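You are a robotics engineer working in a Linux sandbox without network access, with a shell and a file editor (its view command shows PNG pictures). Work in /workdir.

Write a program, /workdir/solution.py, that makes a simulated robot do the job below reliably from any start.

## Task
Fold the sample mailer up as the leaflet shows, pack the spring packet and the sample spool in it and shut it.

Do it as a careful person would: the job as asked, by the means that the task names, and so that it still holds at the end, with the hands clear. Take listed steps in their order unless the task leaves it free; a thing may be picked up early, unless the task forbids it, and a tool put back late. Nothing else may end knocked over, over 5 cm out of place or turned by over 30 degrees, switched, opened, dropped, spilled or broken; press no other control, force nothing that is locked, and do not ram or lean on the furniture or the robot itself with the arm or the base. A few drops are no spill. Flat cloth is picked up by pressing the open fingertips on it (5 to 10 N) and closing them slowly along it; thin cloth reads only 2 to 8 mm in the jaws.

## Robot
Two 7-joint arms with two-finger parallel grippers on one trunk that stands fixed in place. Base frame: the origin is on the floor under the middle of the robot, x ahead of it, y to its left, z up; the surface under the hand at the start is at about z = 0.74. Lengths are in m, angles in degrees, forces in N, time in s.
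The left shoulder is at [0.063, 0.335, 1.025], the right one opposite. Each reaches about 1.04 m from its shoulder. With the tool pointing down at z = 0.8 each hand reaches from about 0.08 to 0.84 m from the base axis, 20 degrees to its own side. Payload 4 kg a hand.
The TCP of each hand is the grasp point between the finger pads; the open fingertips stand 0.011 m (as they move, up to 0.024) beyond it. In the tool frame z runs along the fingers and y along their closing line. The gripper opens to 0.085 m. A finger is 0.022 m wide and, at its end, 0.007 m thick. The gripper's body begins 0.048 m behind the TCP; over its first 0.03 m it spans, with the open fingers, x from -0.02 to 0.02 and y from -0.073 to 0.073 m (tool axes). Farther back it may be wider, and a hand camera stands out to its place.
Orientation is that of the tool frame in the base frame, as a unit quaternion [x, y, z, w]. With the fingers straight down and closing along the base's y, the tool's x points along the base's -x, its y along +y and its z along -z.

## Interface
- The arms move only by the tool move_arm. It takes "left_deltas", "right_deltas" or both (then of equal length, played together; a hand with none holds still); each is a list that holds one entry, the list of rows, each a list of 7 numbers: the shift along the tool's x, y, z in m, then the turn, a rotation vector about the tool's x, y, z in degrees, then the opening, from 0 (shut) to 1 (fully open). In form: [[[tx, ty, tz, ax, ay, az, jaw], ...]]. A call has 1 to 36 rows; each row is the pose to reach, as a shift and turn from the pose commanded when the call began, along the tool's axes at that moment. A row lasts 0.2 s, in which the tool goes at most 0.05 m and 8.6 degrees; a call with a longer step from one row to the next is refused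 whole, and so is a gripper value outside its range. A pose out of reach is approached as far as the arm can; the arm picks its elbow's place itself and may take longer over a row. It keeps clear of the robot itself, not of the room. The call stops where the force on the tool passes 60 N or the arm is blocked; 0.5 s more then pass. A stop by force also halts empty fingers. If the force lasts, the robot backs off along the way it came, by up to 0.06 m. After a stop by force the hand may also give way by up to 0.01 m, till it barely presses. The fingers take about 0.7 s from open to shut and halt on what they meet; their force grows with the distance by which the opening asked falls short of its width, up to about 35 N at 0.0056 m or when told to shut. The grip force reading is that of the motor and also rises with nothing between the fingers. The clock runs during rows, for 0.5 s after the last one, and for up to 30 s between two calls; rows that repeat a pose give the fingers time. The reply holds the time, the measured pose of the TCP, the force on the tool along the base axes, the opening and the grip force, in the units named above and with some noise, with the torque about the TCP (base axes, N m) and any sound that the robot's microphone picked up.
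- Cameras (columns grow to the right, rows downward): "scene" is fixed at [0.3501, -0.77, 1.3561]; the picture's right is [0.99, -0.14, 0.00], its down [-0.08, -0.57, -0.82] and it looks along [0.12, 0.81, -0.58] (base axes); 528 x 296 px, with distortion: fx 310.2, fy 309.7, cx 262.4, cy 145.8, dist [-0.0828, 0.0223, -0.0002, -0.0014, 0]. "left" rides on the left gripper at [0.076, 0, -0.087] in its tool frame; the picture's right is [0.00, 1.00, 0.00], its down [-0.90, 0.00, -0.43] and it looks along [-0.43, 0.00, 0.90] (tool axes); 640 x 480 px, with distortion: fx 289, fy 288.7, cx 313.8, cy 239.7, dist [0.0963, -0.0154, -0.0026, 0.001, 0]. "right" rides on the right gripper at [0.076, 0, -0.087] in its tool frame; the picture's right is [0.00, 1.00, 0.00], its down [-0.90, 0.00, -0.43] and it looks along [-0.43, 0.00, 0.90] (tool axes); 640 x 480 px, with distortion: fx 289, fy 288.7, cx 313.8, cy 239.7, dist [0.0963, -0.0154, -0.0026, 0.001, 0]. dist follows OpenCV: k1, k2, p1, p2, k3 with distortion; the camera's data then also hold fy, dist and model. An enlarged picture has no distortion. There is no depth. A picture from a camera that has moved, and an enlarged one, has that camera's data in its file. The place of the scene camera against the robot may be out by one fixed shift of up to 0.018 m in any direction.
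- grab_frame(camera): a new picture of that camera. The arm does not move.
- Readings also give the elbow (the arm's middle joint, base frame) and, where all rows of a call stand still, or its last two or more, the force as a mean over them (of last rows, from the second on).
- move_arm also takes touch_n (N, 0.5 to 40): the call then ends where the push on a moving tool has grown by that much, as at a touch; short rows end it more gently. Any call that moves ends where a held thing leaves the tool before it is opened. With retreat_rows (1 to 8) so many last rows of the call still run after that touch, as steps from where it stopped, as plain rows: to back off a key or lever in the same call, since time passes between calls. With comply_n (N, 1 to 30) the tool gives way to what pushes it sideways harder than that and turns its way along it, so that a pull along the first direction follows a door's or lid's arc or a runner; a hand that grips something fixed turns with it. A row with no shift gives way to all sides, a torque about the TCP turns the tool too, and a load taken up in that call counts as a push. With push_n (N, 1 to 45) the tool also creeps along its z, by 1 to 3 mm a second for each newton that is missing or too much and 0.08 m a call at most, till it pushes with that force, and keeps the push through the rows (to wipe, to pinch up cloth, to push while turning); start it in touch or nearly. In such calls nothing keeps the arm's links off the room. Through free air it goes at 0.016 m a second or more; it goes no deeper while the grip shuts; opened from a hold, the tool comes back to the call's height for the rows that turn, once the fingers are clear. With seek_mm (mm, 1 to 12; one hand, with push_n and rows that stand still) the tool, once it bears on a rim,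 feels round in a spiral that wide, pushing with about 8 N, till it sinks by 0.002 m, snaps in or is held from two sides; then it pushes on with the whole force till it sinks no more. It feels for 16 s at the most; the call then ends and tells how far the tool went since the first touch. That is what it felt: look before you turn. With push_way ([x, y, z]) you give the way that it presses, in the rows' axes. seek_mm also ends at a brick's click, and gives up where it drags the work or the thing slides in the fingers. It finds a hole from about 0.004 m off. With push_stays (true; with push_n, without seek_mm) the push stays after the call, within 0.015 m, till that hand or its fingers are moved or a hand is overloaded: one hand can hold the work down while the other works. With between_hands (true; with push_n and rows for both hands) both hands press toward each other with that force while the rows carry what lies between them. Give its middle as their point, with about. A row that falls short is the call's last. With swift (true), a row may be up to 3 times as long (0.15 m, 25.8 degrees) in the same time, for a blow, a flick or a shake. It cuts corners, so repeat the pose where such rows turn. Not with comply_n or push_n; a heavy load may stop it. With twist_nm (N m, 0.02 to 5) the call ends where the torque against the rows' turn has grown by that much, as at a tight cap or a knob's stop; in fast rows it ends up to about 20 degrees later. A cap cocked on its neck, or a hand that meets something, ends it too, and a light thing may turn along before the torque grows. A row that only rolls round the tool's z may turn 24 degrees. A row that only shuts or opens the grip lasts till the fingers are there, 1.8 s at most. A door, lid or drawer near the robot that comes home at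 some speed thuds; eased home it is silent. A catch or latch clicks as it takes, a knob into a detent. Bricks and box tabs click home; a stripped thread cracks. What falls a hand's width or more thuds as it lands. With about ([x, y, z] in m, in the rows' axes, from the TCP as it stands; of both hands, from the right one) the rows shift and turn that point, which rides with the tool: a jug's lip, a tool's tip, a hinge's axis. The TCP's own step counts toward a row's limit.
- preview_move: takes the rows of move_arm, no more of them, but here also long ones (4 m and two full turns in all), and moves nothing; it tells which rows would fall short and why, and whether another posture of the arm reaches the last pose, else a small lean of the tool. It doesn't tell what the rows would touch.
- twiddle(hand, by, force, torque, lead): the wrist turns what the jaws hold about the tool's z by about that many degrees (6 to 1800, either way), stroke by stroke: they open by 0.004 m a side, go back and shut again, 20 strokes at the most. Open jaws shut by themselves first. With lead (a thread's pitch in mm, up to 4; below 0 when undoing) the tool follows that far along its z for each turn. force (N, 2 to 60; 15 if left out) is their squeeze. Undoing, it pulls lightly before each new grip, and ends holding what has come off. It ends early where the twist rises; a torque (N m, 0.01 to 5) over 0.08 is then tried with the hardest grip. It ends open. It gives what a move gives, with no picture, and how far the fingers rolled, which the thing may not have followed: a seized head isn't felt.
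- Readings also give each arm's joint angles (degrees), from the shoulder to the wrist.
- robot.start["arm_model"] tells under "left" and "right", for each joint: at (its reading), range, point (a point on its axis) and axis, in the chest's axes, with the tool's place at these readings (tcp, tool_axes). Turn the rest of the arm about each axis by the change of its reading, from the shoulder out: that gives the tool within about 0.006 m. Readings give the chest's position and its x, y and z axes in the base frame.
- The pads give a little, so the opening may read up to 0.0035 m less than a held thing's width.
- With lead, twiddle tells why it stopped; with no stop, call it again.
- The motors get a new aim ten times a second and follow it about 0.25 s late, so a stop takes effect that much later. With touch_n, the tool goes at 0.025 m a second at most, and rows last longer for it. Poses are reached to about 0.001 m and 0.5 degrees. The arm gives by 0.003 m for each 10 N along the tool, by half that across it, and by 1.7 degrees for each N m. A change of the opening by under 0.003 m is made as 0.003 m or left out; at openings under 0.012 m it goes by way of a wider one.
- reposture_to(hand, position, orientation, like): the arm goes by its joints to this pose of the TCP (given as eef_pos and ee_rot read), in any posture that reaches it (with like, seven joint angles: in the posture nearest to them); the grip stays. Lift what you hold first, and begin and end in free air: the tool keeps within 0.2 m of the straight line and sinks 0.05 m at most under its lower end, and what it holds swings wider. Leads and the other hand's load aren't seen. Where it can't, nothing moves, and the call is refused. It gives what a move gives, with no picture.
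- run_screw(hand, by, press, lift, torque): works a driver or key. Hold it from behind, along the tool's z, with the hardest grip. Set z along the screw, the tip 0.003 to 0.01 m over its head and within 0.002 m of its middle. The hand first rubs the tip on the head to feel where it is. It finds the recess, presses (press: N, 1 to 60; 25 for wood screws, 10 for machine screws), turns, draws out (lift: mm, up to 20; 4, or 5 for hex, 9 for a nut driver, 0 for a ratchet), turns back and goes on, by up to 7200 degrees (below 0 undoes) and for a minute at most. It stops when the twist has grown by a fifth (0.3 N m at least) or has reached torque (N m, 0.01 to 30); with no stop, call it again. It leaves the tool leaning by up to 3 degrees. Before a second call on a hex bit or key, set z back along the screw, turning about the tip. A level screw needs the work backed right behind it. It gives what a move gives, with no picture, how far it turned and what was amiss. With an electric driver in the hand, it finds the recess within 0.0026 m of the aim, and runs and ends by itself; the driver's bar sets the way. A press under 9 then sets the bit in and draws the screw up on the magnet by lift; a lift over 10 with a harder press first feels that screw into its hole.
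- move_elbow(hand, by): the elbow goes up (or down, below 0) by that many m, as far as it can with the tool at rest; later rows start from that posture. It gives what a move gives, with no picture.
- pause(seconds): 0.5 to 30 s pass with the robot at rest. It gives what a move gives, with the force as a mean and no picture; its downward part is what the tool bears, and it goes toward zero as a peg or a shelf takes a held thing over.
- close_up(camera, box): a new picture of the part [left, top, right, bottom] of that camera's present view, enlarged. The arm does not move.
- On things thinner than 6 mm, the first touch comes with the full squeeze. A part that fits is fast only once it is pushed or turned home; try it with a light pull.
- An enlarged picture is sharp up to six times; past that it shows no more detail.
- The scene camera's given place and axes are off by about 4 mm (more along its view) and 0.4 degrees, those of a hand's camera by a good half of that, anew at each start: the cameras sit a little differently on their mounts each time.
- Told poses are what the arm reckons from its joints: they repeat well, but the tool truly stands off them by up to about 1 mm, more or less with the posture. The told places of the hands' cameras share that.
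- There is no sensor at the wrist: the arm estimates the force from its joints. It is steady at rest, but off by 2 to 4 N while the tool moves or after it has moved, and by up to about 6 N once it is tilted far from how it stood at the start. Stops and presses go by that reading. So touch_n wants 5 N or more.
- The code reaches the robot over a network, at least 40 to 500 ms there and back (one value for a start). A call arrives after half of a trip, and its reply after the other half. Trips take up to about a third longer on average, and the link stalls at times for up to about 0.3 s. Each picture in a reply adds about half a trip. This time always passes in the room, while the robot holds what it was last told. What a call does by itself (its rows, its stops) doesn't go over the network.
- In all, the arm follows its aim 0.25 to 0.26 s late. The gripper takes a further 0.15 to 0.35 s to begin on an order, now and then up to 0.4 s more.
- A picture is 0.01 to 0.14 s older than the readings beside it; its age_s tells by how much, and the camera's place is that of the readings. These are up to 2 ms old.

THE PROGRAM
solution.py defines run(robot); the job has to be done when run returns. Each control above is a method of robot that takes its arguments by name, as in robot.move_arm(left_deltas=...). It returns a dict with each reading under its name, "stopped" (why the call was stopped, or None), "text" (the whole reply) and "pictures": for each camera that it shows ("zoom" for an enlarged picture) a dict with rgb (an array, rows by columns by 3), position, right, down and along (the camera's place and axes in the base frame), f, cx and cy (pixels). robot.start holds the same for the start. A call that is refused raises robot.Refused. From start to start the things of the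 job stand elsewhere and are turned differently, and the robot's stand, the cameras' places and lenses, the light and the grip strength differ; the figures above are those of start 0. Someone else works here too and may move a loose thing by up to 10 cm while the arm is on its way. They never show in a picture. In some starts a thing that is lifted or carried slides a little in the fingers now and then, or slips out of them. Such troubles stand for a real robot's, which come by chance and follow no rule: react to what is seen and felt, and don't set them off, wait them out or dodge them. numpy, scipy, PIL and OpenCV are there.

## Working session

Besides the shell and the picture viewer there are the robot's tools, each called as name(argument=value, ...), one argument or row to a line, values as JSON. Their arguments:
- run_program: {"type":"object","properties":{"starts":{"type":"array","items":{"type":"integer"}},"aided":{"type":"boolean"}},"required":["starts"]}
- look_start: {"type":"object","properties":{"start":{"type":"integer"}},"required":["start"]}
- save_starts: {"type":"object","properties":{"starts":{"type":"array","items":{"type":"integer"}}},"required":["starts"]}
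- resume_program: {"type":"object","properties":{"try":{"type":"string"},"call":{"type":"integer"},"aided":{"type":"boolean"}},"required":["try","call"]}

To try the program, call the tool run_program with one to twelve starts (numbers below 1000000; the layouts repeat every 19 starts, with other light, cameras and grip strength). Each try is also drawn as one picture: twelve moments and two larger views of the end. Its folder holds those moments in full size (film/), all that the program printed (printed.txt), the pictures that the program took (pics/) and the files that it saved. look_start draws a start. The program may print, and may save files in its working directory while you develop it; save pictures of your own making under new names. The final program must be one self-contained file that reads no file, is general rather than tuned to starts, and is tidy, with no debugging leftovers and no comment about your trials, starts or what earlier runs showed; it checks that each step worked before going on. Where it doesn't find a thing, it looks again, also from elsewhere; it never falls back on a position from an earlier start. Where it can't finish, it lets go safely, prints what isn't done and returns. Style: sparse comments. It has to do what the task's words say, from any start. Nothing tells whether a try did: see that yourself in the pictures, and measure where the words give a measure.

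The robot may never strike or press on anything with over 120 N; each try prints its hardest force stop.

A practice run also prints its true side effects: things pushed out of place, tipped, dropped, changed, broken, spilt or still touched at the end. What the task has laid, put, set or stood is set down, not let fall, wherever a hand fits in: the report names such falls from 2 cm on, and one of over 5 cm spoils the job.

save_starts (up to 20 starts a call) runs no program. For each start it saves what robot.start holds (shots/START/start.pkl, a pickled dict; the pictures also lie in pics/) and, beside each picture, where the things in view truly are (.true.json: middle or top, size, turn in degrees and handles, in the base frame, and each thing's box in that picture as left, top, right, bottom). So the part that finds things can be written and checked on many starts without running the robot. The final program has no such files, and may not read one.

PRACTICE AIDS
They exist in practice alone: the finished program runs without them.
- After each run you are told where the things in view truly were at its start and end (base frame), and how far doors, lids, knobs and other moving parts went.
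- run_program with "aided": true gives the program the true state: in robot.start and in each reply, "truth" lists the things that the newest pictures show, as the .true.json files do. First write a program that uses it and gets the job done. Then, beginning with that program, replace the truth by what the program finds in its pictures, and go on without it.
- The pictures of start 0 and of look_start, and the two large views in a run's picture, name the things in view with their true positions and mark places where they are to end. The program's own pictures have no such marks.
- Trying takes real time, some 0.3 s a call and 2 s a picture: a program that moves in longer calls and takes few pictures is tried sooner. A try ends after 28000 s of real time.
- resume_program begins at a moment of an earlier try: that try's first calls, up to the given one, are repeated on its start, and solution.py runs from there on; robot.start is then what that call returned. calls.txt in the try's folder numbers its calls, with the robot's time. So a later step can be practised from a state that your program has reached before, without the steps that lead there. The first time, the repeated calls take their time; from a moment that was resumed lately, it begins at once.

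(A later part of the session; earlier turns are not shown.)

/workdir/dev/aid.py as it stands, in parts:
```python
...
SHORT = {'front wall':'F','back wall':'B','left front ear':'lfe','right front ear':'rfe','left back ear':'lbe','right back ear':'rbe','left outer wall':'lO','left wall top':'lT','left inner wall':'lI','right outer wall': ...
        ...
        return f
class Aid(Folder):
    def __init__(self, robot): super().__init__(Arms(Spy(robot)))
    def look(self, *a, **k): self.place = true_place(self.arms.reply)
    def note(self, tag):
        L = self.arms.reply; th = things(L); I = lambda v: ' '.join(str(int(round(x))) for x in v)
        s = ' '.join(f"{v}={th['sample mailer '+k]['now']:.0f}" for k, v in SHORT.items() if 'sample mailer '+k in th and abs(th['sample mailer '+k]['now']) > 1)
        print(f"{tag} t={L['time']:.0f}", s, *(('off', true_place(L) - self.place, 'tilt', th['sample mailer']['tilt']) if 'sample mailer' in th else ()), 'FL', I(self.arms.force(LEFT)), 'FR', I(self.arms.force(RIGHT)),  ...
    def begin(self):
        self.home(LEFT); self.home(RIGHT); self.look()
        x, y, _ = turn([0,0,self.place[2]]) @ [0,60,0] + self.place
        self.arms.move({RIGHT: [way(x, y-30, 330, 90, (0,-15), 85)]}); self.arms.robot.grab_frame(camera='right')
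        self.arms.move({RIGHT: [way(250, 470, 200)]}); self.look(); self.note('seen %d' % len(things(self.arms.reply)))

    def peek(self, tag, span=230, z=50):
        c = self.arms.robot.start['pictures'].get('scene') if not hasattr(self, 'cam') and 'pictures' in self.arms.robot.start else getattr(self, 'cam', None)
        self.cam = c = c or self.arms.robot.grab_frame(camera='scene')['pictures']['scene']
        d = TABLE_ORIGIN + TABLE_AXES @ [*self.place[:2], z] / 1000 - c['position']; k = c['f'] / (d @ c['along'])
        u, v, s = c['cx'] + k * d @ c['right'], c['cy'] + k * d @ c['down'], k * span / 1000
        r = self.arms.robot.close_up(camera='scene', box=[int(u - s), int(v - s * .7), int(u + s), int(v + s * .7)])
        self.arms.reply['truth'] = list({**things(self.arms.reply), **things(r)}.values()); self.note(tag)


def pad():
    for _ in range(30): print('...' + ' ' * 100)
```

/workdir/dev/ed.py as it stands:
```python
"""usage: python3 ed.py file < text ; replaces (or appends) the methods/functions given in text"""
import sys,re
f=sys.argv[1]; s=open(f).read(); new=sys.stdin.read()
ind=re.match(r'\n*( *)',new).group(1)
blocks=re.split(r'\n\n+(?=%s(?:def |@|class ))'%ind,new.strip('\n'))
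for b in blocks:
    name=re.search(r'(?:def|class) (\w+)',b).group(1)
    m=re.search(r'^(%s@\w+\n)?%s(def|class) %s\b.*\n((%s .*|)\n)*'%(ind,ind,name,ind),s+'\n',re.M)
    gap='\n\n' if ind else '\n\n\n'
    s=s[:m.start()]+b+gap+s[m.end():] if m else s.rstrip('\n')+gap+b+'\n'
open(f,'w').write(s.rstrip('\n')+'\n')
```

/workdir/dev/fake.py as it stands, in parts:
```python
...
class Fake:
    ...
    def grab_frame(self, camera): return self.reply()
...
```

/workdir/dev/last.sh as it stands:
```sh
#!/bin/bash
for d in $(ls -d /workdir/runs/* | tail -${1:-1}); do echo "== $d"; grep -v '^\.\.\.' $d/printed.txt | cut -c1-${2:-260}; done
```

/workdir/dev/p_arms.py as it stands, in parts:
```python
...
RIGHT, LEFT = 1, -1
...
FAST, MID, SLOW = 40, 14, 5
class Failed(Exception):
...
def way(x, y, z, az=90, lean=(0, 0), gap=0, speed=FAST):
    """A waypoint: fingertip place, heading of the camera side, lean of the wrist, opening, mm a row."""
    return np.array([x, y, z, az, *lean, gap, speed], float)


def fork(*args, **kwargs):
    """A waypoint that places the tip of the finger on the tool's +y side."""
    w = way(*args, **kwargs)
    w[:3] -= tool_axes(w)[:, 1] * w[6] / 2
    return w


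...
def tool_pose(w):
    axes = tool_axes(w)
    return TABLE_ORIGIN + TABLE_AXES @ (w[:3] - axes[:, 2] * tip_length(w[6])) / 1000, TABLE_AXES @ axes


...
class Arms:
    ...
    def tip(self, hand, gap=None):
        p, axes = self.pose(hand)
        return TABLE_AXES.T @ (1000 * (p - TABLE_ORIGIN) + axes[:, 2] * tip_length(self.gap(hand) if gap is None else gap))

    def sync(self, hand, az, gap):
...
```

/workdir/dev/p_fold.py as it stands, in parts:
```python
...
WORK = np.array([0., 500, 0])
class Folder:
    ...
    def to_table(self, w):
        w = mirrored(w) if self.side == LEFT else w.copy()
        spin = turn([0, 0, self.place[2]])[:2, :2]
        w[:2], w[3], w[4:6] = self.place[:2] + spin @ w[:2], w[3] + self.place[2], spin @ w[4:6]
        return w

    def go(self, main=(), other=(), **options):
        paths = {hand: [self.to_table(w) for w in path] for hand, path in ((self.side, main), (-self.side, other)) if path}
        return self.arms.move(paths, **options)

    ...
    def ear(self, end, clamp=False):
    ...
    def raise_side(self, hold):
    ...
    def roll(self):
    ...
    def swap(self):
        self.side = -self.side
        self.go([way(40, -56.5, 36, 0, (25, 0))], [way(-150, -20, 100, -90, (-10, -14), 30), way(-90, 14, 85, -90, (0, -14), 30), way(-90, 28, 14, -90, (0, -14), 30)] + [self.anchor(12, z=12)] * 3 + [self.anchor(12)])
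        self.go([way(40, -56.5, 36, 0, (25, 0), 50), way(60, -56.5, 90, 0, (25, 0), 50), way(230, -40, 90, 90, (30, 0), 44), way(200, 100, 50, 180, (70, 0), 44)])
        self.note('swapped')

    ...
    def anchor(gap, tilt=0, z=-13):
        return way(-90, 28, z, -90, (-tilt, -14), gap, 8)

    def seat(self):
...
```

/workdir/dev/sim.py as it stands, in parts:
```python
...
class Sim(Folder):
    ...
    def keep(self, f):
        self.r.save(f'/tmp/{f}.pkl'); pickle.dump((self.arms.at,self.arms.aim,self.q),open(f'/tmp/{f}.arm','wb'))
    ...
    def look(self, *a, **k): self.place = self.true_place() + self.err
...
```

```bash
cd /workdir/dev
sed -i "s/for _ in range(30): print('...' + ' ' \* 100)/print('...' + ' ' * 3000 + '.')/" aid.py
cut -c1-60 ../runs/028_start0/calls.txt | sed -n 44,54p
cat > e9.py <<'EOF'
def run(robot):
    S = Aid(robot); S.side=LEFT; S.place=np.array([0.,460,0]); S.arms.sync(LEFT,-90,11)
    w=S.to_table(S.anchor(0)); S.arms.at[RIGHT]=w; S.arms.aim[RIGHT]=tool_pose(w)
    S.place=np.array([0.,469,1.8]); S.peek('start')
    def at(z,gap=11,lean=-30): return way(89,20,z,270,(0,lean),gap,4)
    S.go([at(26,18)]*2+[at(26)]*3); S.note('leaned')
    for z in (18,12,6,0,-6,-12):
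        S.go([at(z)]*2); S.note(f'z {z} {S.arms.tip(LEFT)}')
        if S.arms.clicks: break
    S.peek('end')
    pad()
EOF
cat p_arms.py p_fold.py aid.py e9.py > ../solution.py
```

```text
44 172.5 s move_arm
45 177.3 s move_arm
46 184.4 s move_arm
47 187.2 s move_arm
48 192.6 s move_arm
49 195.4 s move_arm
50 198.5 s move_arm
51 201.7 s move_arm
52 205.1 s move_arm
53 205.1 s close_up
54 208.9 s move_arm
```

resume_program(
  try="028_start0",
  call=49,
  aided=true,
)

```text
start 0: the program ran to its end; ended at 207 s after 10 calls; force stops 0; side effects: sm box is still touched; sm box right back ear is still touched; sm box right side is still touched; sm box left side is still touched; sm box left roll is still touched; sm box left inner is still touched; picture: runs/029_start0/film.png
truly, at the start (base frame, m): sample mailer middle [0.497, 0.06, 0.741], turned 152.0 degrees; spring packet middle [0.429, -0.32, 0.749], turned 64.0 degrees; sample mailer inside top [0.495, 0.056, 0.743], turned 152.0 degrees; sample spool middle [0.4, 0.337, 0.749], turned -89.0 degrees; sample mailer left lid wing middle [0.509, -0.144, 0.741], turned to 0.0 degrees (shut 90.0, open 0.0); sample mailer right front ear middle [0.435, 0.19, 0.741], turned to -0.0 degrees (shut 90.0, open 0.0); sample mailer left back ear middle [0.559, -0.07, 0.741], turned to 0.0 degrees (shut 90.0, open 0.0); sample mailer lid middle [0.416, -0.095, 0.741], turned to -0.0 degrees (shut 90.0, open 0.0); sample mailer front wall middle [0.538, 0.138, 0.741], turned to 0.0 degrees (shut 90.0, open 0.0); sample mailer tuck flap middle [0.378, -0.168, 0.741], turned to -0.0 degrees (shut 90.0, open 0.0); sample mailer back wall middle [0.456, -0.018, 0.741], turned to -0.0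 degrees (shut 90.0, open 0.0); sample mailer left outer wall middle [0.608, 0.002, 0.741], turned to -0.0 degrees (shut 90.0, open 0.0); sample mailer left wall top middle [0.639, -0.014, 0.741], turned to 0.0 degrees (shut 90.0, open 0.0); sample mailer left inner wall middle [0.669, -0.03, 0.741], turned to 0.0 degrees (shut 90.0, open 0.0); sample mailer right outer wall middle [0.386, 0.118, 0.741], turned to -0.0 degrees (shut 90.0, open 0.0); sample mailer left front ear middle [0.639, 0.083, 0.741], turned to -0.0 degrees (shut 90.0, open 0.0)
truly, at the end (base frame, m): sample mailer middle [0.471, 0.001, 0.741], turned -89.0 degrees; spring packet middle [0.417, -0.32, 0.749], turned 66.0 degrees; sample mailer inside top [0.475, 0.001, 0.743], turned -89.0 degrees; sample mailer left outer wall middle [0.47, 0.094, 0.773], turned to 89.9 degrees (shut 90.0, open 0.0); sample mailer left inner wall middle [0.47, 0.086, 0.776], turned to 110.2 degrees (shut 90.0, open 0.0); sample mailer right back ear middle [0.509, -0.088, 0.775], turned to 91.8 degrees (shut 90.0, open 0.0); sample mailer left back ear middle [0.506, 0.091, 0.775], turned to 89.6 degrees (shut 90.0, open 0.0); sample mailer left front ear middle [0.434, 0.09, 0.775], turned to 89.5 degrees (shut 90.0, open 0.0); sample mailer right outer wall middle [0.473, -0.124, 0.741], turned to 0.0 degrees (shut 90.0, open 0.0); sample mailer right front ear middle [0.437, -0.089, 0.775], turned to 90.8 degrees (shut 90.0, open 0.0); sample mailer right wall top middle [0.474, -0.159, 0.742], turned to 1.1 degrees (shut 90.0, open 0.0); sample mailer back wall middle [0.533, 0.002, 0.773], turned to 81.7 degrees (shut 90.0, open 0.0); sample mailer right inner wall middle [0.474, -0.193, 0.742], turned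 to 0.3 degrees (shut 90.0, open 0.0); sample mailer front wall middle [0.411, 0.0, 0.772], turned to 82.0 degrees (shut 90.0, open 0.0); sample mailer right lid wing middle [0.547, -0.103, 0.859], turned to 0.4 degrees (shut 90.0, open 0.0); sample mailer left lid wing middle [0.544, 0.107, 0.859], turned to 0.2 degrees (shut 90.0, open 0.0)
truly, parts that move: sample mailer left lid wing turns from 90 (shut) to 0 (open) degrees: 0 at the start, 0 to 0.2 on the way, 0.2 at the end; sample mailer right front ear turns from 90 (shut) to 0 (open) degrees: -0 at the start, -0 to 91 on the way, 90.8 at the end; sample mailer left back ear turns from 90 (shut) to 0 (open) degrees: 0 at the start, -1 to 172 on the way, 89.6 at the end; sample mailer lid turns from 90 (shut) to 0 (open) degrees: -0 at the start, -0.3 to -0 on the way, -0.2 at the end; sample mailer front wall turns from 90 (shut) to 0 (open) degrees: 0 at the start, 0 to 92.3 on the way, 82 at the end; sample mailer tuck flap turns from 90 (shut) to 0 (open) degrees: -0 at the start, -0 to -0 on the way, -0 at the end; sample mailer back wall turns from 90 (shut) to 0 (open) degrees: -0 at the start, -0 to 81.7 on the way, 81.7 at the end; sample mailer left outer wall turns from 90 (shut) to 0 (open) degrees: -0 at the start, -1.9 to 90.5 on the way, 89.9 at the end
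                                                                                                                                                                                                                                                                                                                                                                                                                                                                                                                                                                                                                                                                                                                                                                                                                                                                                                                                                                                                                                                                                                                                                                                                                                                                                                                                                                                                                                                                                                                                                                                                                                                                                                                                                                                                                                                                                                                                                                                                                                                                                                                                                                                                                                                                                                                                                                                                                                                                                                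                                                                                                  .
```

```bash
cd /workdir/dev; ./last.sh 1 250 | sed 's/| qL.*gaps/gaps/'
```

```text
== /workdir/runs/029_start0
start t=195 F=81 B=81 lfe=90 rfe=91 lbe=90 rbe=92 lO=90 lT=65 lI=112 rT=1 off [-0.   0.1 -0. ] tilt 0 FL 2 -2 1 FR 4 -6 35 gaps 12.8 2.9
leaned t=199 B=81 lfe=90 rfe=91 lbe=90 rbe=92 lO=90 lT=59 lI=117 rT=1 off [-0.8  2.4 -0.8] tilt 0 FL 3 -2 0 FR 3 -4 36 gaps 11.7 3.3
z 18 [-90.  486.8  18.4] t=201 B=81 lfe=90 rfe=91 lbe=90 rbe=92 lO=90 lT=59 lI=118 rT=1 off [-0.8  2.4 -0.8] tilt 0 FL 4 1 3 FR 3 -5 34 gaps 11.7 3.3
z 12 [-90.  485.8  12.3] t=202 F=81 B=81 lfe=90 rfe=91 lbe=90 rbe=92 lO=90 lT=58 lI=119 rT=1 off [-0.8  2.4 -0.9] tilt 0 FL 2 -2 4 FR 3 -4 34 gaps 11.7 3.3
z 6 [-89.9 485.9  11.7] t=204 F=82 B=81 lfe=90 rfe=91 lbe=90 rbe=92 lO=90 lT=59 lI=118 rT=1 off [-0.8  2.4 -0.9] tilt 0 FL 1 -5 16 FR 3 -4 34 gaps 11.7 3.3
z 0 [-89.9 485.9  11.2] t=205 F=82 B=81 lfe=90 rfe=91 lbe=90 rbe=92 lO=90 lT=62 lI=115 rT=1 off [-0.8  2.4 -0.9] tilt 0 FL 0 -7 28 FR 3 -4 33 gaps 11.7 3.3
z -6 [-89.9 486.   11. ] t=206 F=82 B=81 lfe=90 rfe=91 lbe=90 rbe=92 lO=90 lT=64 lI=114 rT=1 off [-0.8  2.4 -0.9] tilt 0 FL 0 -10 39 FR 3 -3 33 gaps 12.1 3.3
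z -12 [-89.7 486.1  10.5] t=207 F=82 B=82 lfe=90 rfe=91 lbe=90 rbe=92 lO=90 lT=67 lI=110 rT=1 off [-0.8  2.4 -0.9] tilt 0 FL -2 -14 52 FR 3 -3 33 gaps 12.1 3.3
end t=207 F=82 B=82 lfe=90 rfe=91 lbe=90 rbe=92 lO=90 lT=67 lI=110 rT=1 off [-0.8  2.4 -0.9] tilt 0 FL -2 -14 52 FR 3 -3 33 gaps 12.1 3.3
```

```bash
cd /workdir; ls runs/029_start0/* | head -30; for r in 025 026; do grep -v '^\.\.\.' runs/${r}_start0/printed.txt | sed -E 's/\| qL.*gaps/gaps/; s/(lfe|rfe|lbe|rbe|rT)=[0-9]+ //g; s/off.*tilt//' | cut -c1-150 | tail -12; done
```

```text
runs/029_start0/calls.txt
runs/029_start0/film.png
runs/029_start0/printed.txt
runs/029_start0/solution.py

runs/029_start0/film:
00_127s.png
01_137s.png
02_145s.png
03_145s.png
04_157s.png
05_167s.png
06_177s.png
07_187s.png
08_195s.png
09_195s.png
10_206s.png
11_207s.png

runs/029_start0/pics:
075_scene.json
075_scene.png
076_zoom.json
076_zoom.png
085_zoom.json
085_zoom.png
under t=174 F=69 B=86 lO=-2 lT=-2 lI=-2 rO=8  7 FL 4 1 2 FR 0 -10 36 gaps 0.0 3.3
up t=178 B=86 lO=84 lT=7 lI=6  0 FL -1 1 0 FR 3 -7 34 gaps 0.0 3.3
rest t=180 F=69 B=86 lO=38 lT=1 lI=1  0 FL 3 1 0 FR 3 -7 35 gaps 0.0 2.9
raised t=180 F=69 B=86 lO=38 lT=1 lI=1  0 FL 3 1 0 FR 3 -7 35 gaps 0.0 2.9
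break t=187 F=87 B=86 lO=90 lT=23 lI=12  1 FL 0 0 2 FR 3 -5 33 gaps 69.5 2.9
66 t=188 F=88 B=86 lO=90 lT=54 lI=12  0 FL -1 0 3 FR 2 -5 34 gaps 70.0 2.9
flat t=190 F=89 B=86 lO=90 lT=97 lI=11  0 FL 2 -2 7 FR 2 -4 33 gaps 70.4 2.9
pivot t=193 B=86 lO=90 lT=95 lI=18  0 FL 2 -1 3 FR 2 -5 34 gaps 42.5 2.9
down t=194 F=85 B=86 lO=90 lT=97 lI=38  0 FL 2 1 5 FR 1 -4 34 gaps 35.6 2.9
down t=196 F=86 B=86 lO=90 lT=98 lI=62  0 FL 2 0 5 FR 2 -4 34 gaps 22.4 2.9
shut t=197 F=85 B=86 lO=89 lT=91 lI=73  0 FL 9 1 6 FR 2 -4 34 gaps 20.0 2.9
open t=199 F=84 B=86 lO=89 lT=85 lI=74  0 FL 2 1 1 FR 2 -4 34 gaps 40.0 2.9
deep t=197 F=86 B=86 lO=90 lT=98 lI=60  0 FL 1 -1 2 FR 2 -4 34 gaps 33.7 2.9
22 t=198 F=84 B=86 lO=89 lT=86 lI=80  0 FL 3 0 1 FR 2 -4 34 gaps 24.4 2.9
16 t=199 F=82 B=86 lO=89 lT=74 lI=98  0 FL 4 1 1 FR 2 -4 34 gaps 17.2 2.9
11 t=201 F=82 B=86 lO=90 lT=74 lI=106  0 FL 4 1 3 FR 1 -4 34 gaps 9.7 2.9
0 t=202 F=83 B=86 lO=90 lT=76 lI=105  0 FL 3 2 1 FR 1 -3 33 gaps 9.2 2.9
rock t=204 F=83 B=86 lO=90 lT=73 lI=107  0 FL 11 1 -5 FR 1 -4 34 gaps 12.8 2.9
   ! 205.5 heard: click, click
back t=206 F=85 B=86 lO=90 lT=80 lI=100  0 FL 0 3 4 FR 1 -4 34 gaps 9.2 2.9
14 t=207 F=87 B=86 lO=90 lT=80 lI=99  0 FL 0 2 0 FR 1 -4 34 gaps 14.3 2.9
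open t=208 F=87 B=86 lO=90 lT=80 lI=99  0 FL 3 0 2 FR 1 -4 33 gaps 30.4 2.9
```

```bash
cd /workdir/dev; python3 - <<'EOF'
s=open('/workdir/dev/aid.py').read()
s=s[:s.index('def pad')]+'def pad(): pass\n'
s=s.replace("""s = ' '.join(f"{v}={th['sample mailer '+k]['now']:.0f}" for k, v in SHORT.items() if 'sample mailer '+k in th and abs(th['sample mailer '+k]['now']) > 1)""",
"""now = {v: th['sample mailer '+k]['now'] for k, v in SHORT.items() if 'sample mailer '+k in th}
        new = {k: v for k, v in now.items() if abs(v - self.was.get(k, 0)) > 0.9}; self.was.update(new)
        s = ' '.join(f"{k}={v:.0f}" for k, v in new.items())
        lim = [(h, I(L[h + '_joint angles'])) for h in ('left', 'right') if (np.abs(L[h + '_joint angles']) > [168, 119, 168, 140, 168, 110, 168]).any()]""")
s=s.replace("""'| qL', I(L['left_joint angles']), 'qR', I(L['right_joint angles']), 'gaps""","""*lim, 'g""").replace("class Aid(Folder):\n","class Aid(Folder):\n    was = {}\n")
s=s.replace("""'tilt', th['sample mailer']['tilt'])""","""'tilt %d' % th['sample mailer']['tilt'] if th['sample mailer']['tilt'] else '')""")
open('/workdir/dev/aid.py','w').write(s)
EOF
cat > e9.py <<'EOF'
def run(robot):
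    S = Aid(robot); S.side=LEFT; S.place=np.array([0.,460,0]); S.arms.sync(LEFT,-90,11)
    w=S.to_table(S.anchor(0)); S.arms.at[RIGHT]=w; S.arms.aim[RIGHT]=tool_pose(w)
    S.place=np.array([0.,469,1.8]); S.peek('start')
    def at(z,gap=0,lean=-5,y=0,lx=0): return way(90,y,z,270,(lx,lean),gap,4)
    S.go([at(35,14)]*2+[at(35)]*3); S.note('closed')
    for z in (25,15,8): S.go([at(z)]*2); S.note(f'pull {z} {S.arms.tip(LEFT)[2]:.1f}')
    for lean in (-20,5,-20,5): S.go([at(10,0,lean)]*2); S.note(f'scrub {lean} {S.arms.tip(LEFT)[2]:.1f}')
    S.go([at(30)]+[at(30,14)]*3); S.note('open')
    S.go([at(26,24,-30,20)]*2); S.note('wide')
    for z in (8,2,-4): S.go([at(z,24,-30,20)]*2); S.note(f'palm {z} {S.arms.tip(LEFT)[2]:.1f}')
    S.arms.robot.grab_frame(camera='left')
EOF
cat p_arms.py p_fold.py aid.py e9.py > ../solution.py
```

```text
(no output)
```

resume_program(
  try="028_start0",
  call=49,
  aided=true,
)

```text
start 0: the program ran to its end; ended at 220 s after 16 calls; force stops 0; side effects: sm box is still touched; sm box right back ear is still touched; sm box right side is still touched; sm box left roll is still touched; sm box left inner is still touched; picture: runs/030_start0/film.png
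truly, at the start (base frame, m): sample mailer middle [0.497, 0.06, 0.741], turned 152.0 degrees; spring packet middle [0.429, -0.32, 0.749], turned 64.0 degrees; sample mailer inside top [0.495, 0.056, 0.743], turned 152.0 degrees; sample spool middle [0.4, 0.337, 0.749], turned -89.0 degrees; sample mailer left lid wing middle [0.509, -0.144, 0.741], turned to 0.0 degrees (shut 90.0, open 0.0); sample mailer right front ear middle [0.435, 0.19, 0.741], turned to -0.0 degrees (shut 90.0, open 0.0); sample mailer left back ear middle [0.559, -0.07, 0.741], turned to 0.0 degrees (shut 90.0, open 0.0); sample mailer lid middle [0.416, -0.095, 0.741], turned to -0.0 degrees (shut 90.0, open 0.0); sample mailer front wall middle [0.538, 0.138, 0.741], turned to 0.0 degrees (shut 90.0, open 0.0); sample mailer tuck flap middle [0.378, -0.168, 0.741], turned to -0.0 degrees (shut 90.0, open 0.0); sample mailer back wall middle [0.456, -0.018, 0.741], turned to -0.0 degrees (shut 90.0, open 0.0); sample mailer left outer wall middle [0.608, 0.002, 0.741], turned to -0.0 degrees (shut 90.0, open 0.0); sample mailer left wall top middle [0.639, -0.014, 0.741], turned to 0.0 degrees (shut 90.0, open 0.0); sample mailer left inner wall middle [0.669, -0.03, 0.741], turned to 0.0 degrees (shut 90.0, open 0.0); sample mailer right outer wall middle [0.386, 0.118, 0.741], turned to -0.0 degrees (shut 90.0, open 0.0); sample mailer left front ear middle [0.639, 0.083, 0.741], turned to -0.0 degrees (shut 90.0, open 0.0)
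truly, at the end (base frame, m): sample mailer middle [0.469, 0.001, 0.741], turned -87.0 degrees; spring packet middle [0.417, -0.32, 0.749], turned 66.0 degrees; sample mailer inside top [0.473, 0.001, 0.743], turned -87.0 degrees; sample spool middle [0.4, 0.337, 0.749], turned -89.0 degrees; sample mailer left outer wall middle [0.464, 0.095, 0.773], turned to 89.5 degrees (shut 90.0, open 0.0); sample mailer left inner wall middle [0.465, 0.083, 0.776], turned to 100.8 degrees (shut 90.0, open 0.0); sample mailer right back ear middle [0.509, -0.086, 0.775], turned to 91.5 degrees (shut 90.0, open 0.0); sample mailer left back ear middle [0.501, 0.092, 0.775], turned to 90.0 degrees (shut 90.0, open 0.0); sample mailer left wall top middle [0.465, 0.091, 0.806], turned to 70.4 degrees (shut 90.0, open 0.0); sample mailer left front ear middle [0.429, 0.089, 0.775], turned to 89.9 degrees (shut 90.0, open 0.0); sample mailer right outer wall middle [0.474, -0.124, 0.742], turned to 0.0 degrees (shut 90.0, open 0.0); sample mailer right front ear middle [0.436, -0.09, 0.775], turned to 90.8 degrees (shut 90.0, open 0.0); sample mailer right wall top middle [0.476, -0.159, 0.742], turned to 1.1 degrees (shut 90.0, open 0.0); sample mailer back wall middle [0.53, 0.004, 0.773], turned to 81.4 degrees (shut 90.0, open 0.0); sample mailer right inner wall middle [0.477, -0.193, 0.742], turned to 0.3 degrees (shut 90.0, open 0.0); sample mailer left lid wing middle [0.538, 0.109, 0.858], turned to 0.2 degrees (shut 90.0, open 0.0)
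truly, parts that move: sample mailer left lid wing turns from 90 (shut) to 0 (open) degrees: 0 at the start, 0 to 0.2 on the way, 0.2 at the end; sample mailer right front ear turns from 90 (shut) to 0 (open) degrees: -0 at the start, -0 to 90.8 on the way, 90.8 at the end; sample mailer left back ear turns from 90 (shut) to 0 (open) degrees: 0 at the start, 0 to 90.1 on the way, 90 at the end; sample mailer lid turns from 90 (shut) to 0 (open) degrees: -0 at the start, -0 to -0 on the way, -0 at the end; sample mailer front wall turns from 90 (shut) to 0 (open) degrees: 0 at the start, 0 to 81.6 on the way, 81.3 at the end; sample mailer tuck flap turns from 90 (shut) to 0 (open) degrees: -0 at the start, -0 to -0 on the way, -0 at the end; sample mailer back wall turns from 90 (shut) to 0 (open) degrees: -0 at the start, -0 to 81.4 on the way, 81.4 at the end; sample mailer left outer wall turns from 90 (shut) to 0 (open) degrees: -0 at the start, -0 to 90.4 on the way, 89.5 at the end
start t=195 F=81 B=81 lfe=90 rfe=91 lbe=90 rbe=92 lO=90 lT=65 lI=112 rT=1 off [-0.   0.1 -0. ]  FL 2 -2 1 FR 4 -6 35 g 12.8 2.9
closed t=200 lT=59 lI=120 off [-0.3  0.7 -0.1]  FL 2 1 0 FR 4 -5 35 g 9.2 2.9
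pull 25 33.9 t=201  off [-0.3  0.7 -0.1]  FL -2 -3 16 FR 4 -4 35 g 9.2 2.9
pull 15 33.8 t=202 lI=119 off [-0.3  0.7 -0.1]  FL -5 -8 38 FR 4 -4 34 g 9.2 2.9
pull 8 33.4 t=204 lT=61 off [-0.3  0.7 -0.1]  FL -8 -13 51 FR 4 -3 33 g 9.2 2.9
scrub -20 29.2 t=205 lT=62 lI=118 off [-0.4  0.6 -0.2]  FL -9 -4 40 FR 4 -4 33 g 9.2 2.9
scrub 5 25.6 t=207  off [-0.3  0.8 -0.1]  FL -5 -5 29 FR 4 -4 34 g 9.2 2.9
scrub -20 21.9 t=208  off [-0.3  0.8 -0.1]  FL -3 -1 23 FR 4 -4 34 g 9.2 2.9
scrub 5 19.6 t=210  off [-0.3  0.9  0. ]  FL -3 -4 18 FR 4 -4 34 g 9.2 2.9
open t=213 lT=58 lI=114 off [-1.  -0.7  0.8]  FL 3 1 -1 FR 4 -4 33 g 14.3 2.9
wide t=216 lT=59 lI=110 off [-1.1 -0.7  0.8]  FL 5 0 0 FR 4 -4 33 g 24.0 2.9
palm 8 12.0 t=218 lI=112 off [-1.1 -0.7  0.8]  FL 2 -3 12 FR 3 -4 32 g 24.0 2.9
palm 2 11.0 t=219 lT=66 lI=106 off [-1.1 -0.7  0.8]  FL 2 -4 23 FR 3 -4 32 g 24.0 2.9
palm -4 10.5 t=220 lT=70 lI=101 off [-1.1 -0.5  0.8]  FL 1 -6 34 FR 3 -3 31 g 24.0 2.9
```

```bash
cd /workdir/dev; ls ../runs/030_start0/pics; cat > t6.py <<'EOF'
exec(open('sim.py').read())
S=Sim('ears',mu_card=0.6,mu_pad=0.9); S.place=WORK+[0,-10,0]; S.quiet=True
S.seat=lambda:None
S.swap(); S.ear(-1); S.ear(1,True); S.raise_side(lambda t:S.anchor(0,t)); S.quiet=False; S.roll()
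def at(z,gap=0,lean=-5,y=0,lx=0): return way(90,y,z,270,(lx,lean),gap,4)
S.look()
S.go([at(35,14)]*2+[at(35)]*3); S.note('closed')
for z in (15,8): S.go([at(z)]*2); S.note(f'pull {z}')
for lean in (-20,5): S.go([at(10,0,lean)]*2); S.note(f'scrub {lean}')
EOF
python3 t6.py | cut -c1-250 | sed 's/| was.*//'
```

```text
076_scene.json
076_scene.png
077_zoom.json
077_zoom.png
093_left.json
093_left.png
break t=48 F=87 B=87 lfe=92 rfe=85 lbe=92 rbe=90 lO=91 lT=25 lI=8 K=44 off [-0.6  0.7 -0.4] tilt 1 peak 33 hands 50 arms 176  {'left': (0, [-11, 61, -75, 139, 118, 69, -61])}
      now base/R.a_pad:25 F/L.a_pad:1 lO/lfe:2 lO/lbe:3 rbe/R.a_pad:39 rbe/R.b_pad:39 lI/L.b_pad:5 rO/R.b_pad:5 
flat t=51 F=89 B=87 lfe=90 rfe=85 lbe=90 rbe=90 lO=90 lT=101 lI=5 K=44 off [-0.5  0.8 -0.4] tilt 0 peak 31 hands 27 arms 170  
      now base/R.a_pad:18 base/R.b_pad:3 F/L.a_pad:1 lO/lfe:1 lO/lbe:1 rbe/R.a_pad:35 rbe/R.b_pad:35 lI/L.b_pad:6 rO/R.b_pad:10 
down t=56 F=86 B=86 lfe=89 rfe=85 lbe=89 rbe=90 lO=89 lT=103 lI=54 K=44 off [-0.5  0.8 -0.4] tilt 0 peak 31 hands 31 arms 77  
      now base/R.a_pad:18 base/R.b_pad:2 lT/lfe:3 rbe/R.a_pad:35 rbe/R.b_pad:35 lO/L.a_link:1 lO/L.a_pad:3 lI/L.b_pad:2 rO/R.b_pad:9 
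closed t=59 F=84 B=85 lfe=89 rfe=85 lbe=89 rbe=89 lO=89 lT=79 lI=101 rO=4 K=44 off [-1.2  3.  -1.5] tilt 4 peak 33 hands 44 arms 79 LOCK 
      now base/lI:9 base/R.a_pad:28 lO/lfe:2 lI/lfe:8 lO/lbe:2 lI/lbe:12 rbe/R.a_pad:26 rbe/R.b_pad:42 lO/L.a_pad:33 lI/L.b_pad:34 
pull 15 t=61 F=87 B=86 lfe=89 rfe=85 lbe=89 rbe=88 lO=90 lT=81 lI=99 K=44 off [-1.4  3.  -1.5] tilt 0 peak 32 hands 56 arms 91 LOCK 
      now base/lI:22 base/R.a_pad:19 base/R.b_pad:2 rbe/R.a_pad:20 rbe/R.b_pad:26 lO/L.a_pad:35 lI/L.b_pad:32 rO/R.b_pad:11 
pull 8 t=62 F=87 B=86 lfe=89 rfe=85 lbe=89 rbe=88 lO=90 lT=84 lI=97 K=44 off [-1.4  3.  -1.5] tilt 0 peak 31 hands 56 arms 89 LOCK 
      now base/lI:23 base/R.a_pad:19 base/R.b_pad:2 rbe/R.a_pad:41 rbe/R.b_pad:41 lO/L.a_pad:35 lI/L.b_pad:32 rO/R.b_pad:10 
scrub -20 t=63 F=87 B=86 lfe=89 rfe=85 lbe=89 rbe=88 lO=90 lT=82 lI=98 K=44 off [-1.4  3.  -1.5] tilt 0 peak 31 hands 56 arms 88 LOCK 
      now base/lI:23 base/R.a_pad:19 base/R.b_pad:2 rbe/R.a_pad:18 rbe/R.b_pad:23 lO/L.a_pad:36 lI/L.b_pad:32 rO/R.b_pad:11 
scrub 5 t=65 F=87 B=85 lfe=89 rfe=85 lbe=89 rbe=88 lO=89 lT=101 lI=80 L=-4 K=42 off [-1.4  3.  -1.5] tilt 0 peak 32 hands 54 arms 89 LOCK 
      now base/lI:25 base/R.a_pad:17 K/L.wrist:1 rbe/R.a_pad:42 rbe/R.b_pad:42 lO/L.a_pad:35 lI/L.b_pad:33 rO/R.b_pad:8 
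```

View /workdir/runs/030_start0/pics/093_left.png

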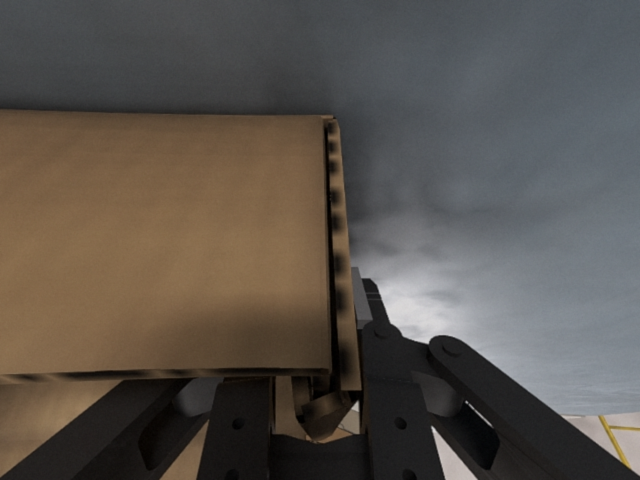

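```bash
cd /workdir; sed -n '/^def run/,$p' runs/025_start0/solution.py | head -12 | cut -c1-220; for r in 024 025; do grep -v '^\.\.\.' runs/${r}_start0/printed.txt | sed -E 's/\| qL.*gaps/gaps/' | cut -c1-170 | head -7; done
```

```text
def run(robot):
    S = Aid(robot); S.side=LEFT; S.place=WORK.copy(); S.arms.sync(LEFT,0,12)
    w=S.to_table(S.anchor(30,z=-16)); S.arms.at[RIGHT]=w; S.arms.aim[RIGHT]=tool_pose(w)
    S.go(other=[S.anchor(30, z=2)] + [S.anchor(0, z=2)] * 5 + [S.anchor(0)]); S.note('clamp')
    S.go([way(x,y,32,180,(70,0),44,MID) for x,y in ((72,56),(175,58))]); S.note('free')
    S.raise_side(); S.peek('raised'); S.roll()
    S.go([way(90,-8,25,270,(0,-5),gap=40)]*3); S.note('open')
begin t=131 F=90 B=64 rfe=91 rbe=93 rT=1 off [-1.  -0.4  0.2] tilt 0 FL 0 1 3 FR -1 -1 -1 gaps 2.9 44.4
swapped t=149 F=70 B=63 rfe=91 rbe=92 rT=1 off [-1.2  1.1  0. ] tilt 0 FL 1 2 1 FR 3 -10 43 gaps 43.6 31.7
ear c t=154 F=85 B=63 lfe=159 rfe=91 rbe=92 rT=1 off [-1.2  1.4 -0.2] tilt 0 FL 1 0 1 FR 2 -10 43 gaps 12.3 31.7
ear c t=162 B=91 lfe=83 rfe=91 lbe=162 rbe=92 rT=1 off [-1.3  1.6 -0.2] tilt 0 FL 4 5 0 FR 2 -10 43 gaps 10.8 31.7
under t=175 F=69 B=71 lfe=83 rfe=91 rbe=79 lO=-5 lT=5 lI=7 rO=1 rT=1 off [-1.1  3.2 -0. ] tilt 1 FL -19 1 3 FR 8 -8 40 gaps 0.0 6.4
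up t=180 B=67 lfe=83 rfe=91 lbe=96 rbe=84 lO=59 lT=21 lI=44 rT=1 off [-1.   3.4  0.2] tilt 0 FL 0 3 0 FR 7 -5 39 gaps 0.0 7.3
rest t=182 F=69 B=66 lfe=83 rfe=91 lbe=96 rbe=84 lO=25 lT=9 lI=23 rT=1 off [-1.1  3.4  0.2] tilt 0 FL 0 1 1 FR 7 -6 40 gaps 0.0 6.8
   ! 163.8 stopped in row 4 (right hand): the held thing left the tool; the commanded pose is now the measured one
clamp t=166 B=86 lfe=83 rfe=91 lbe=163 rbe=91 rT=1 off [ 0.6 -1.   1.5] tilt 0 FL 2 2 -3 FR 4 -10 35 gaps 10.3 2.9
free t=169 F=69 B=86 rfe=91 lbe=95 rbe=91 rT=1 off [ 0.4 -0.3  1.4] tilt 0 FL 1 2 2 FR 4 -10 35 gaps 44.0 2.9
under t=174 F=69 B=86 rfe=91 lbe=95 rbe=91 lO=-2 lT=-2 lI=-2 rO=8 rT=1 off [ 1.6 -0.3  1.4] tilt 7 FL 4 1 2 FR 0 -10 36 gaps 0.0 3.3
up t=178 B=86 lfe=87 rfe=91 lbe=95 rbe=91 lO=84 lT=7 lI=6 rT=1 off [0.3 0.8 1.2] tilt 0 FL -1 1 0 FR 3 -7 34 gaps 0.0 3.3
rest t=180 F=69 B=86 lfe=83 rfe=91 rbe=91 lO=38 lT=1 lI=1 rT=1 off [0.2 1.5 1.2] tilt 0 FL 3 1 0 FR 3 -7 35 gaps 0.0 2.9
raised t=180 F=69 B=86 lfe=83 rfe=91 rbe=91 lO=38 lT=1 lI=1 rT=1 off [0.2 1.5 1.2] tilt 0 FL 3 1 0 FR 3 -7 35 gaps 0.0 2.9
```

```bash
cd /workdir/dev; python3 ed.py p_fold.py <<'EOF'
    def ear(self, end):
        def at(x, y, gap, speed=FAST):
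            return way(x, end * y, 32, 180, (70, 0), gap, speed)
        self.go([at(175, 120, 44), at(116, 120, 44), at(116, 58, 44, 10), at(68, 57, 44, 10)] + [at(68, 56, 12)] * 3)
        self.note('ear c')
        self.go([at(72, 56, 44), at(120, 58, 44, MID), at(175, 58, 44)])

    def swap(self):
        self.side = -self.side
        self.go([way(40, -56.5, 36, 0, (25, 0))], [way(-150, -20, 100, -90, (-10, -14), 30), way(-90, 14, 85, -90, (0, -14), 30), way(-90, 28, 14, -90, (0, -14), 30), self.anchor(30)])
        self.go([way(40, -56.5, 36, 0, (25, 0), 50), way(60, -56.5, 90, 0, (25, 0), 50), way(230, -40, 90, 90, (30, 0), 44), way(200, -100, 50, 180, (70, 0), 44)])
        self.note('swapped')

    def clamp_back(self):
        def at(x, y, speed=FAST):
            return way(x, y, 122, 180, (70, 0), 0, speed)
        self.go([at(175, 150), at(112, 150), at(112, 70, MID)])
        self.go(other=[self.anchor(30, z=3)] + [self.anchor(0, z=3)] * 5 + [self.anchor(0)])
        self.go([at(112, 80, MID), at(190, 80)])
        self.note('clamped')

    def roll(self, holds_ears):
        def over(x, z, wall=-58.8, speed=8):
            """One fingertip on the flap, the other against the top of the front wall."""
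            return fork(x, 2, z, 172, (15, -np.degrees(np.arctan2(z - 50, 2 - wall))), np.hypot(z - 50, 2 - wall) + 0.6, speed)

        def both_ears(z, gap):
            return way(-90, 2, z, -90, (0, -8), gap, 8)
        self.go([fork(205, -20, 70, 225, (30, -10), 85), fork(160, -25, 92, 190, (22, -20), 85, MID), fork(112, -25, 96, 172, (15, -32), 85, MID), over(108, 94, -64, 5), over(83, 91)])
        self.note('break')
        self.go([over(66, 79, speed=4), over(63, 67, speed=4), over(63, 64, -68, 3), over(63, 59, -68, 3)])
        self.note('flat')
        if holds_ears:
            self.go(other=[self.anchor(0, z=3)] + [self.anchor(14, z=5)] * 3 + [both_ears(5, 14)] + [both_ears(3, 0)] * 4 + [both_ears(-10, 0)])
            self.note('both')
        self.go([fork(62, 0, 57, 205, (25, -22), 85, 10), fork(62, -4, 54, 250, (28, -12), 80, 10), fork(62, -6, 52, 270, (25, -5), 42, 10),
                 fork(62, -8, 40, 270, (10, -5), 35, 4), fork(68, -8, 25, 270, (0, -5), 27, 4), fork(62, -8, 10, 270, (0, -5), 33, 4)])
        self.note('down')
        self.seat()

    def seat(self):
        def at(z, lean, gap):
            return way(min(90, 94.5 - gap / 2) - lean / 4, -8, z, 270, (lean, -5), gap, 2)

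        def palm(z, gap):
            return way(89, 20, z, 270, (0, -30), gap, 5)
        self.arms.clicks = 0
        squeeze = [at(10, 0, 22)] * 2 + [at(10, 0, 15)] * 2 + [at(10, 0, 11)] * 3
        rock = [at(10, 0, 0)] * 2 + [at(12, 8, 0), at(9, 0, 0)]
        push = [at(16, 0, 16)] * 3 + [palm(18, 16), palm(3, 16)] + [palm(3, 11)] * 3 + [palm(-4, 11), palm(18, 11), at(10, 0, 11)]
        for attempt in (squeeze, rock, push, rock, push):
            self.go(attempt)
            self.note('seat')
            if self.arms.clicks >= 2:
                return
        raise Failed('the tabs of a side wall did not click home')

    def first_side(self):
        self.clamp_back()
        self.raise_side(lambda tilt: self.anchor(0, tilt))
        self.roll(True)

    def second_side(self):
        def hold(tilt):
            return way(-90 - tilt / 5, -8, 8, -90, (-tilt, -5), 0, 8)
        self.side = -self.side
        self.go([way(90, 2, 4, 270, (0, -8), 0, 8)] + [way(90, 2, 10, 270, (0, -8), 24)] * 3 + [way(90, -8, 90, 270, (0, -8), 24), way(190, 0, 90, 270, (30, 0))], [hold(0)])
        self.note('free')
        self.raise_side(hold)
        self.roll(False)
EOF
cat > t4.py <<'EOF'
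exec(open('sim.py').read())
S=Sim('ears',mu_card=0.6,mu_pad=0.9); S.place=WORK.copy(); S.quiet=True
S.swap(); S.place+=eval(sys.argv[1]) if sys.argv[1:] else 0
S.ear(-1); S.ear(1); S.quiet=False; S.first_side(); S.keep('one'); S.second_side(); S.keep('two')
EOF
for e in 0,5,0 0,-5,0 0,0,0; do echo $e; python3 t4.py $e 2>&1 | grep -v '^ ' | sed -E 's/(lfe|rfe|lbe|rbe|K)=[0-9]+ //g' | cut -c1-130 | grep -E 'clamped|break|flat|both|seat|Fail'; done
```

```text
0,5,0
clamped t=34 F=71 B=87 off [ 1.6 -6.7  1.8] tilt 0 peak 31 hands 999 arms 176  
break t=51 F=92 B=83 lO=91 lT=19 lI=9 off [ 1.2 -5.1  1. ] tilt 1 peak 31 hands 53 arms 195  {'left': (0, [-12, 60, -74, 139, 119,
flat t=53 F=92 B=83 lO=90 lT=74 lI=12 off [ 1.3 -4.8  0.8] tilt 0 peak 32 hands 34 arms 144  
both t=57 F=92 B=81 lO=88 lT=80 lI=14 off [ 2.6 -6.8 -0.6] tilt 0 peak 26 hands 33 arms 140  
seat t=65 F=81 B=81 lO=89 lT=77 lI=103 off [ 2.5 -6.9 -0.6] tilt 0 peak 25 hands 43 arms 77 LOCK 
break t=83 F=91 B=87 lO=90 lT=80 lI=101 rO=91 rT=13 rI=9 off [-3.9 -4.2  0.4] tilt 1 peak 11 hands 57 arms 203 LOCK {'right': (0, 
flat t=86 F=91 B=87 lO=90 lT=80 lI=101 rO=90 rT=103 rI=4 off [-4.  -2.9  1. ] tilt 0 peak 12 hands 36 arms 141 LOCK 
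seat t=94 F=88 B=87 lO=90 lT=80 lI=101 rO=89 rT=78 rI=101 off [-0.6 -4.1  0.4] tilt 0 peak 4 hands 40 arms 75 LOCKLOCK 
0,-5,0
clamped t=34 F=71 B=89 off [ 1.8 -0.   2. ] tilt 0 peak 31 hands 999 arms 176  
break t=51 F=90 B=87 lO=91 lT=17 lI=9 off [ 1.9 -0.2  2. ] tilt 1 peak 32 hands 53 arms 195  {'left': (0, [-11, 61, -74, 139, 120,
flat t=53 F=84 B=87 lO=90 lT=97 lI=6 off [ 1.9 -0.1  2. ] tilt 0 peak 31 hands 32 arms 144  
both t=57 F=84 B=85 lO=90 lT=99 lI=7 off [ 2.1 -3.  -0.3] tilt 0 peak 25 hands 31 arms 140  
seat t=65 F=81 B=84 lO=89 lT=85 lI=96 off [ 2.  -3.1 -0.2] tilt 0 peak 25 hands 43 arms 77 LOCK 
break t=83 F=90 B=86 lO=90 lT=90 lI=91 rO=91 rT=21 rI=8 off [-2.  -1.4  0.5] tilt 1 peak 11 hands 52 arms 203 LOCK {'right': (0, [
flat t=86 F=90 B=86 lO=90 lT=90 lI=90 rO=90 rT=104 rI=5 off [-1.9 -1.1  0.6] tilt 0 peak 9 hands 34 arms 141 LOCK 
seat t=94 F=88 B=87 lO=89 lT=90 lI=90 rO=89 rT=78 rI=101 off [-0.6 -1.3  0.4] tilt 0 peak 4 hands 40 arms 75 LOCKLOCK 
0,0,0
clamped t=33 F=71 B=88 off [ 1.7 -3.4  2. ] tilt 0 peak 31 hands 999 arms 176  
break t=50 F=92 B=86 lO=91 lT=19 lI=9 off [ 1.8 -2.9  1.7] tilt 1 peak 32 hands 53 arms 195  {'left': (0, [-11, 61, -74, 139, 119,
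flat t=53 F=92 B=85 lO=90 lT=74 lI=12 off [ 1.8 -2.8  1.7] tilt 0 peak 31 hands 34 arms 144  
both t=57 F=92 B=81 lO=88 lT=80 lI=13 off [ 3.  -6.4 -0.9] tilt 0 peak 26 hands 33 arms 140  
seat t=65 F=81 B=81 lO=89 lT=77 lI=103 off [ 2.9 -6.6 -0.8] tilt 0 peak 25 hands 43 arms 77 LOCK 
break t=83 F=91 B=87 lO=90 lT=80 lI=101 rO=91 rT=14 rI=9 off [-3.6 -3.8  0.4] tilt 1 peak 11 hands 56 arms 203 LOCK {'right': (0, 
flat t=86 F=91 B=87 lO=90 lT=80 lI=101 rO=90 rT=103 rI=4 off [-3.7 -2.5  1. ] tilt 0 peak 12 hands 35 arms 141 LOCK 
seat t=94 F=88 B=87 lO=90 lT=80 lI=101 rO=89 rT=78 rI=101 off [-0.6 -3.6  0.4] tilt 0 peak 4 hands 40 arms 75 LOCKLOCK 
```

```bash
cd /workdir/dev; cat > t6.py <<'EOF'
exec(open('sim.py').read())
S=Sim('ears',mu_card=0.6,mu_pad=0.9); S.place=WORK.copy(); S.quiet=True
S.swap(); S.quiet=False; S.note('sw')
for end in (-1,1):
    def at(x, y, gap, speed=FAST): return way(x, end * y, 32, 180, (70, 0), gap, speed)
    S.go([at(175, 120, 44), at(116, 120, 44), at(116, 58, 44, 10)]); S.note('a')
    S.go([at(90, 57, 44, 10)]); S.note('b')
    S.go([at(68, 57, 44, 10)]); S.note('c')
    S.go([at(68, 56, 12)] * 3); S.note('d')
    S.go([at(72, 56, 44), at(120, 58, 44, MID), at(175, 58, 44)])
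EOF
python3 t6.py | sed -E 's/(rfe|rbe|K)=[0-9]+ //g; s/hands.*//' | cut -c1-200
```

```text
sw t=13 F=71 B=69 off [-0.6  0.2 -0. ] tilt 0 peak 31 
      now base/R.a_pad:16 rO/R.b_pad:15 | was F/L.a_pad:35 F/L.b_pad:34
a t=15 F=92 B=69 lfe=49 off [-0.9  1.  -0.5] tilt 0 peak 31 
      now base/R.a_pad:16 L.b_pad/lfe:2 rO/R.b_pad:15 | was L.b_finger/lfe:3
b t=17 F=86 B=69 lfe=103 off [-0.8  1.  -0.5] tilt 0 peak 31 
      now base/R.a_pad:16 L.b_pad/lfe:3 rO/R.b_pad:15 | was 
c t=18 F=74 B=69 lfe=133 off [-0.8  1.  -0.5] tilt 0 peak 31 
      now base/R.a_pad:16 L.b_pad/lfe:2 rO/R.b_pad:15 | was L.b_pad/lfe:4
d t=19 F=84 B=69 lfe=166 off [-0.8  1.  -0.5] tilt 0 peak 31 
      now base/R.a_pad:16 F/L.a_pad:3 L.b_pad/lfe:3 rO/R.b_pad:15 | was 
a t=25 F=71 B=90 lfe=86 lbe=54 off [-0.8  0.7 -0.3] tilt 0 peak 31 
      now base/R.a_pad:16 lbe/L.a_pad:2 rO/R.b_pad:14 | was F/L.a_pad:2 L.b_pad/lfe:2 lbe/L.a_finger:3 L/R.box:1 lbe/L.a_pad:4
b t=26 F=71 B=84 lfe=86 lbe=101 off [-0.7  0.7 -0.3] tilt 0 peak 31 
      now base/R.a_pad:16 lbe/L.a_pad:3 rO/R.b_pad:15 | was 
c t=27 F=71 B=75 lfe=86 lbe=131 off [-0.7  0.7 -0.3] tilt 0 peak 31 
      now base/R.a_pad:16 lbe/L.a_pad:2 rO/R.b_pad:15 | was 
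d t=28 F=71 B=86 lfe=86 lbe=165 off [-0.7  0.6 -0.3] tilt 0 peak 31 
      now base/R.a_pad:16 B/L.b_pad:3 lbe/L.a_pad:3 rO/R.b_pad:15 | was 
```

```bash
cd /workdir/dev; python3 - <<'EOF'
s=open('p_fold.py').read()
s=s.replace("[self.anchor(30, z=3)] + [self.anchor(0, z=3)] * 5","[self.anchor(30, z=-1)] + [self.anchor(0, z=-1)] * 5")
s=s.replace("[self.anchor(0, z=3)] + [self.anchor(14, z=5)] * 3 + [both_ears(5, 14)] + [both_ears(3, 0)] * 4","[self.anchor(0, z=3)] + [self.anchor(14, z=3)] * 3 + [self.anchor(14, z=9), both_ears(9, 14), both_ears(3, 14)] + [both_ears(1, 0)] * 4")
open('p_fold.py','w').write(s)
EOF
for e in 0,4,0 0,-5,0 0,0,0; do echo $e; python3 t4.py $e 2>&1 | grep -v '^ ' | sed -E 's/(lfe|rfe|lbe|rbe|K)=[0-9]+ //g; s/tilt.*arms//' | cut -c1-100 | grep -E 'clamped|flat|both|seat|Fail'; done
```

```text
0,4,0
clamped t=33 F=71 B=88 off [ 0.7 -5.2  1.1]  176  
flat t=53 F=92 B=84 lO=90 lT=74 lI=13 off [ 0.9 -4.2  0.8]  144  
both t=57 F=92 B=81 lO=88 lT=79 lI=28 off [ 0.9 -4.1  0.8]  140  
seat t=65 F=92 B=81 lO=89 lT=73 lI=107 off [ 0.9 -4.1  0.8]  77 LOCK 
flat t=86 F=91 B=82 lO=90 lT=76 lI=105 rO=91 rT=91 rI=6 off [-3.5 -2.5  0.9]  141 LOCK 
seat t=95 F=91 B=85 lO=90 lT=76 lI=105 rO=89 rT=84 rI=97 off [-0.7 -3.7  0.3]  75 LOCKLOCK 
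0,-5,0
clamped t=33 F=71 B=89 off [1.3 0.8 1.9]  176  
flat t=53 F=83 B=87 lO=90 lT=95 lI=7 off [1.5 0.6 1.8]  144  
both t=57 F=84 B=86 lO=90 lT=99 lI=7 off [ 1.4 -2.5 -0.2]  140  
seat t=65 F=81 B=85 lO=89 lT=84 lI=96 off [ 1.4 -2.5 -0.3]  77 LOCK 
flat t=86 F=90 B=86 lO=90 lT=90 lI=90 rO=90 rT=103 rI=5 off [-1.8 -0.8  0.5]  141 LOCK 
seat t=95 F=88 B=86 lO=89 lT=90 lI=90 rO=89 rT=78 rI=101 off [-0.5 -0.9  0.3]  75 LOCKLOCK 
0,0,0
clamped t=33 F=71 B=89 off [ 0.9 -2.1  1.4]  176  
flat t=53 F=92 B=86 lO=90 lT=74 lI=14 off [ 1.  -2.   1.4]  144  
both t=57 F=92 B=82 lO=88 lT=79 lI=32 off [ 2.3 -6.3 -1.4]  140  
seat t=65 F=81 B=81 lO=89 lT=79 lI=102 off [ 2.1 -6.4 -1.3]  77 LOCK 
flat t=86 F=91 B=87 lO=90 lT=81 lI=100 rO=90 rT=103 rI=5 off [-3.  -2.   0.8]  141 LOCK 
seat t=95 F=88 B=87 lO=90 lT=81 lI=100 rO=89 rT=78 rI=101 off [-0.6 -2.7  0.4]  75 LOCKLOCK 
```

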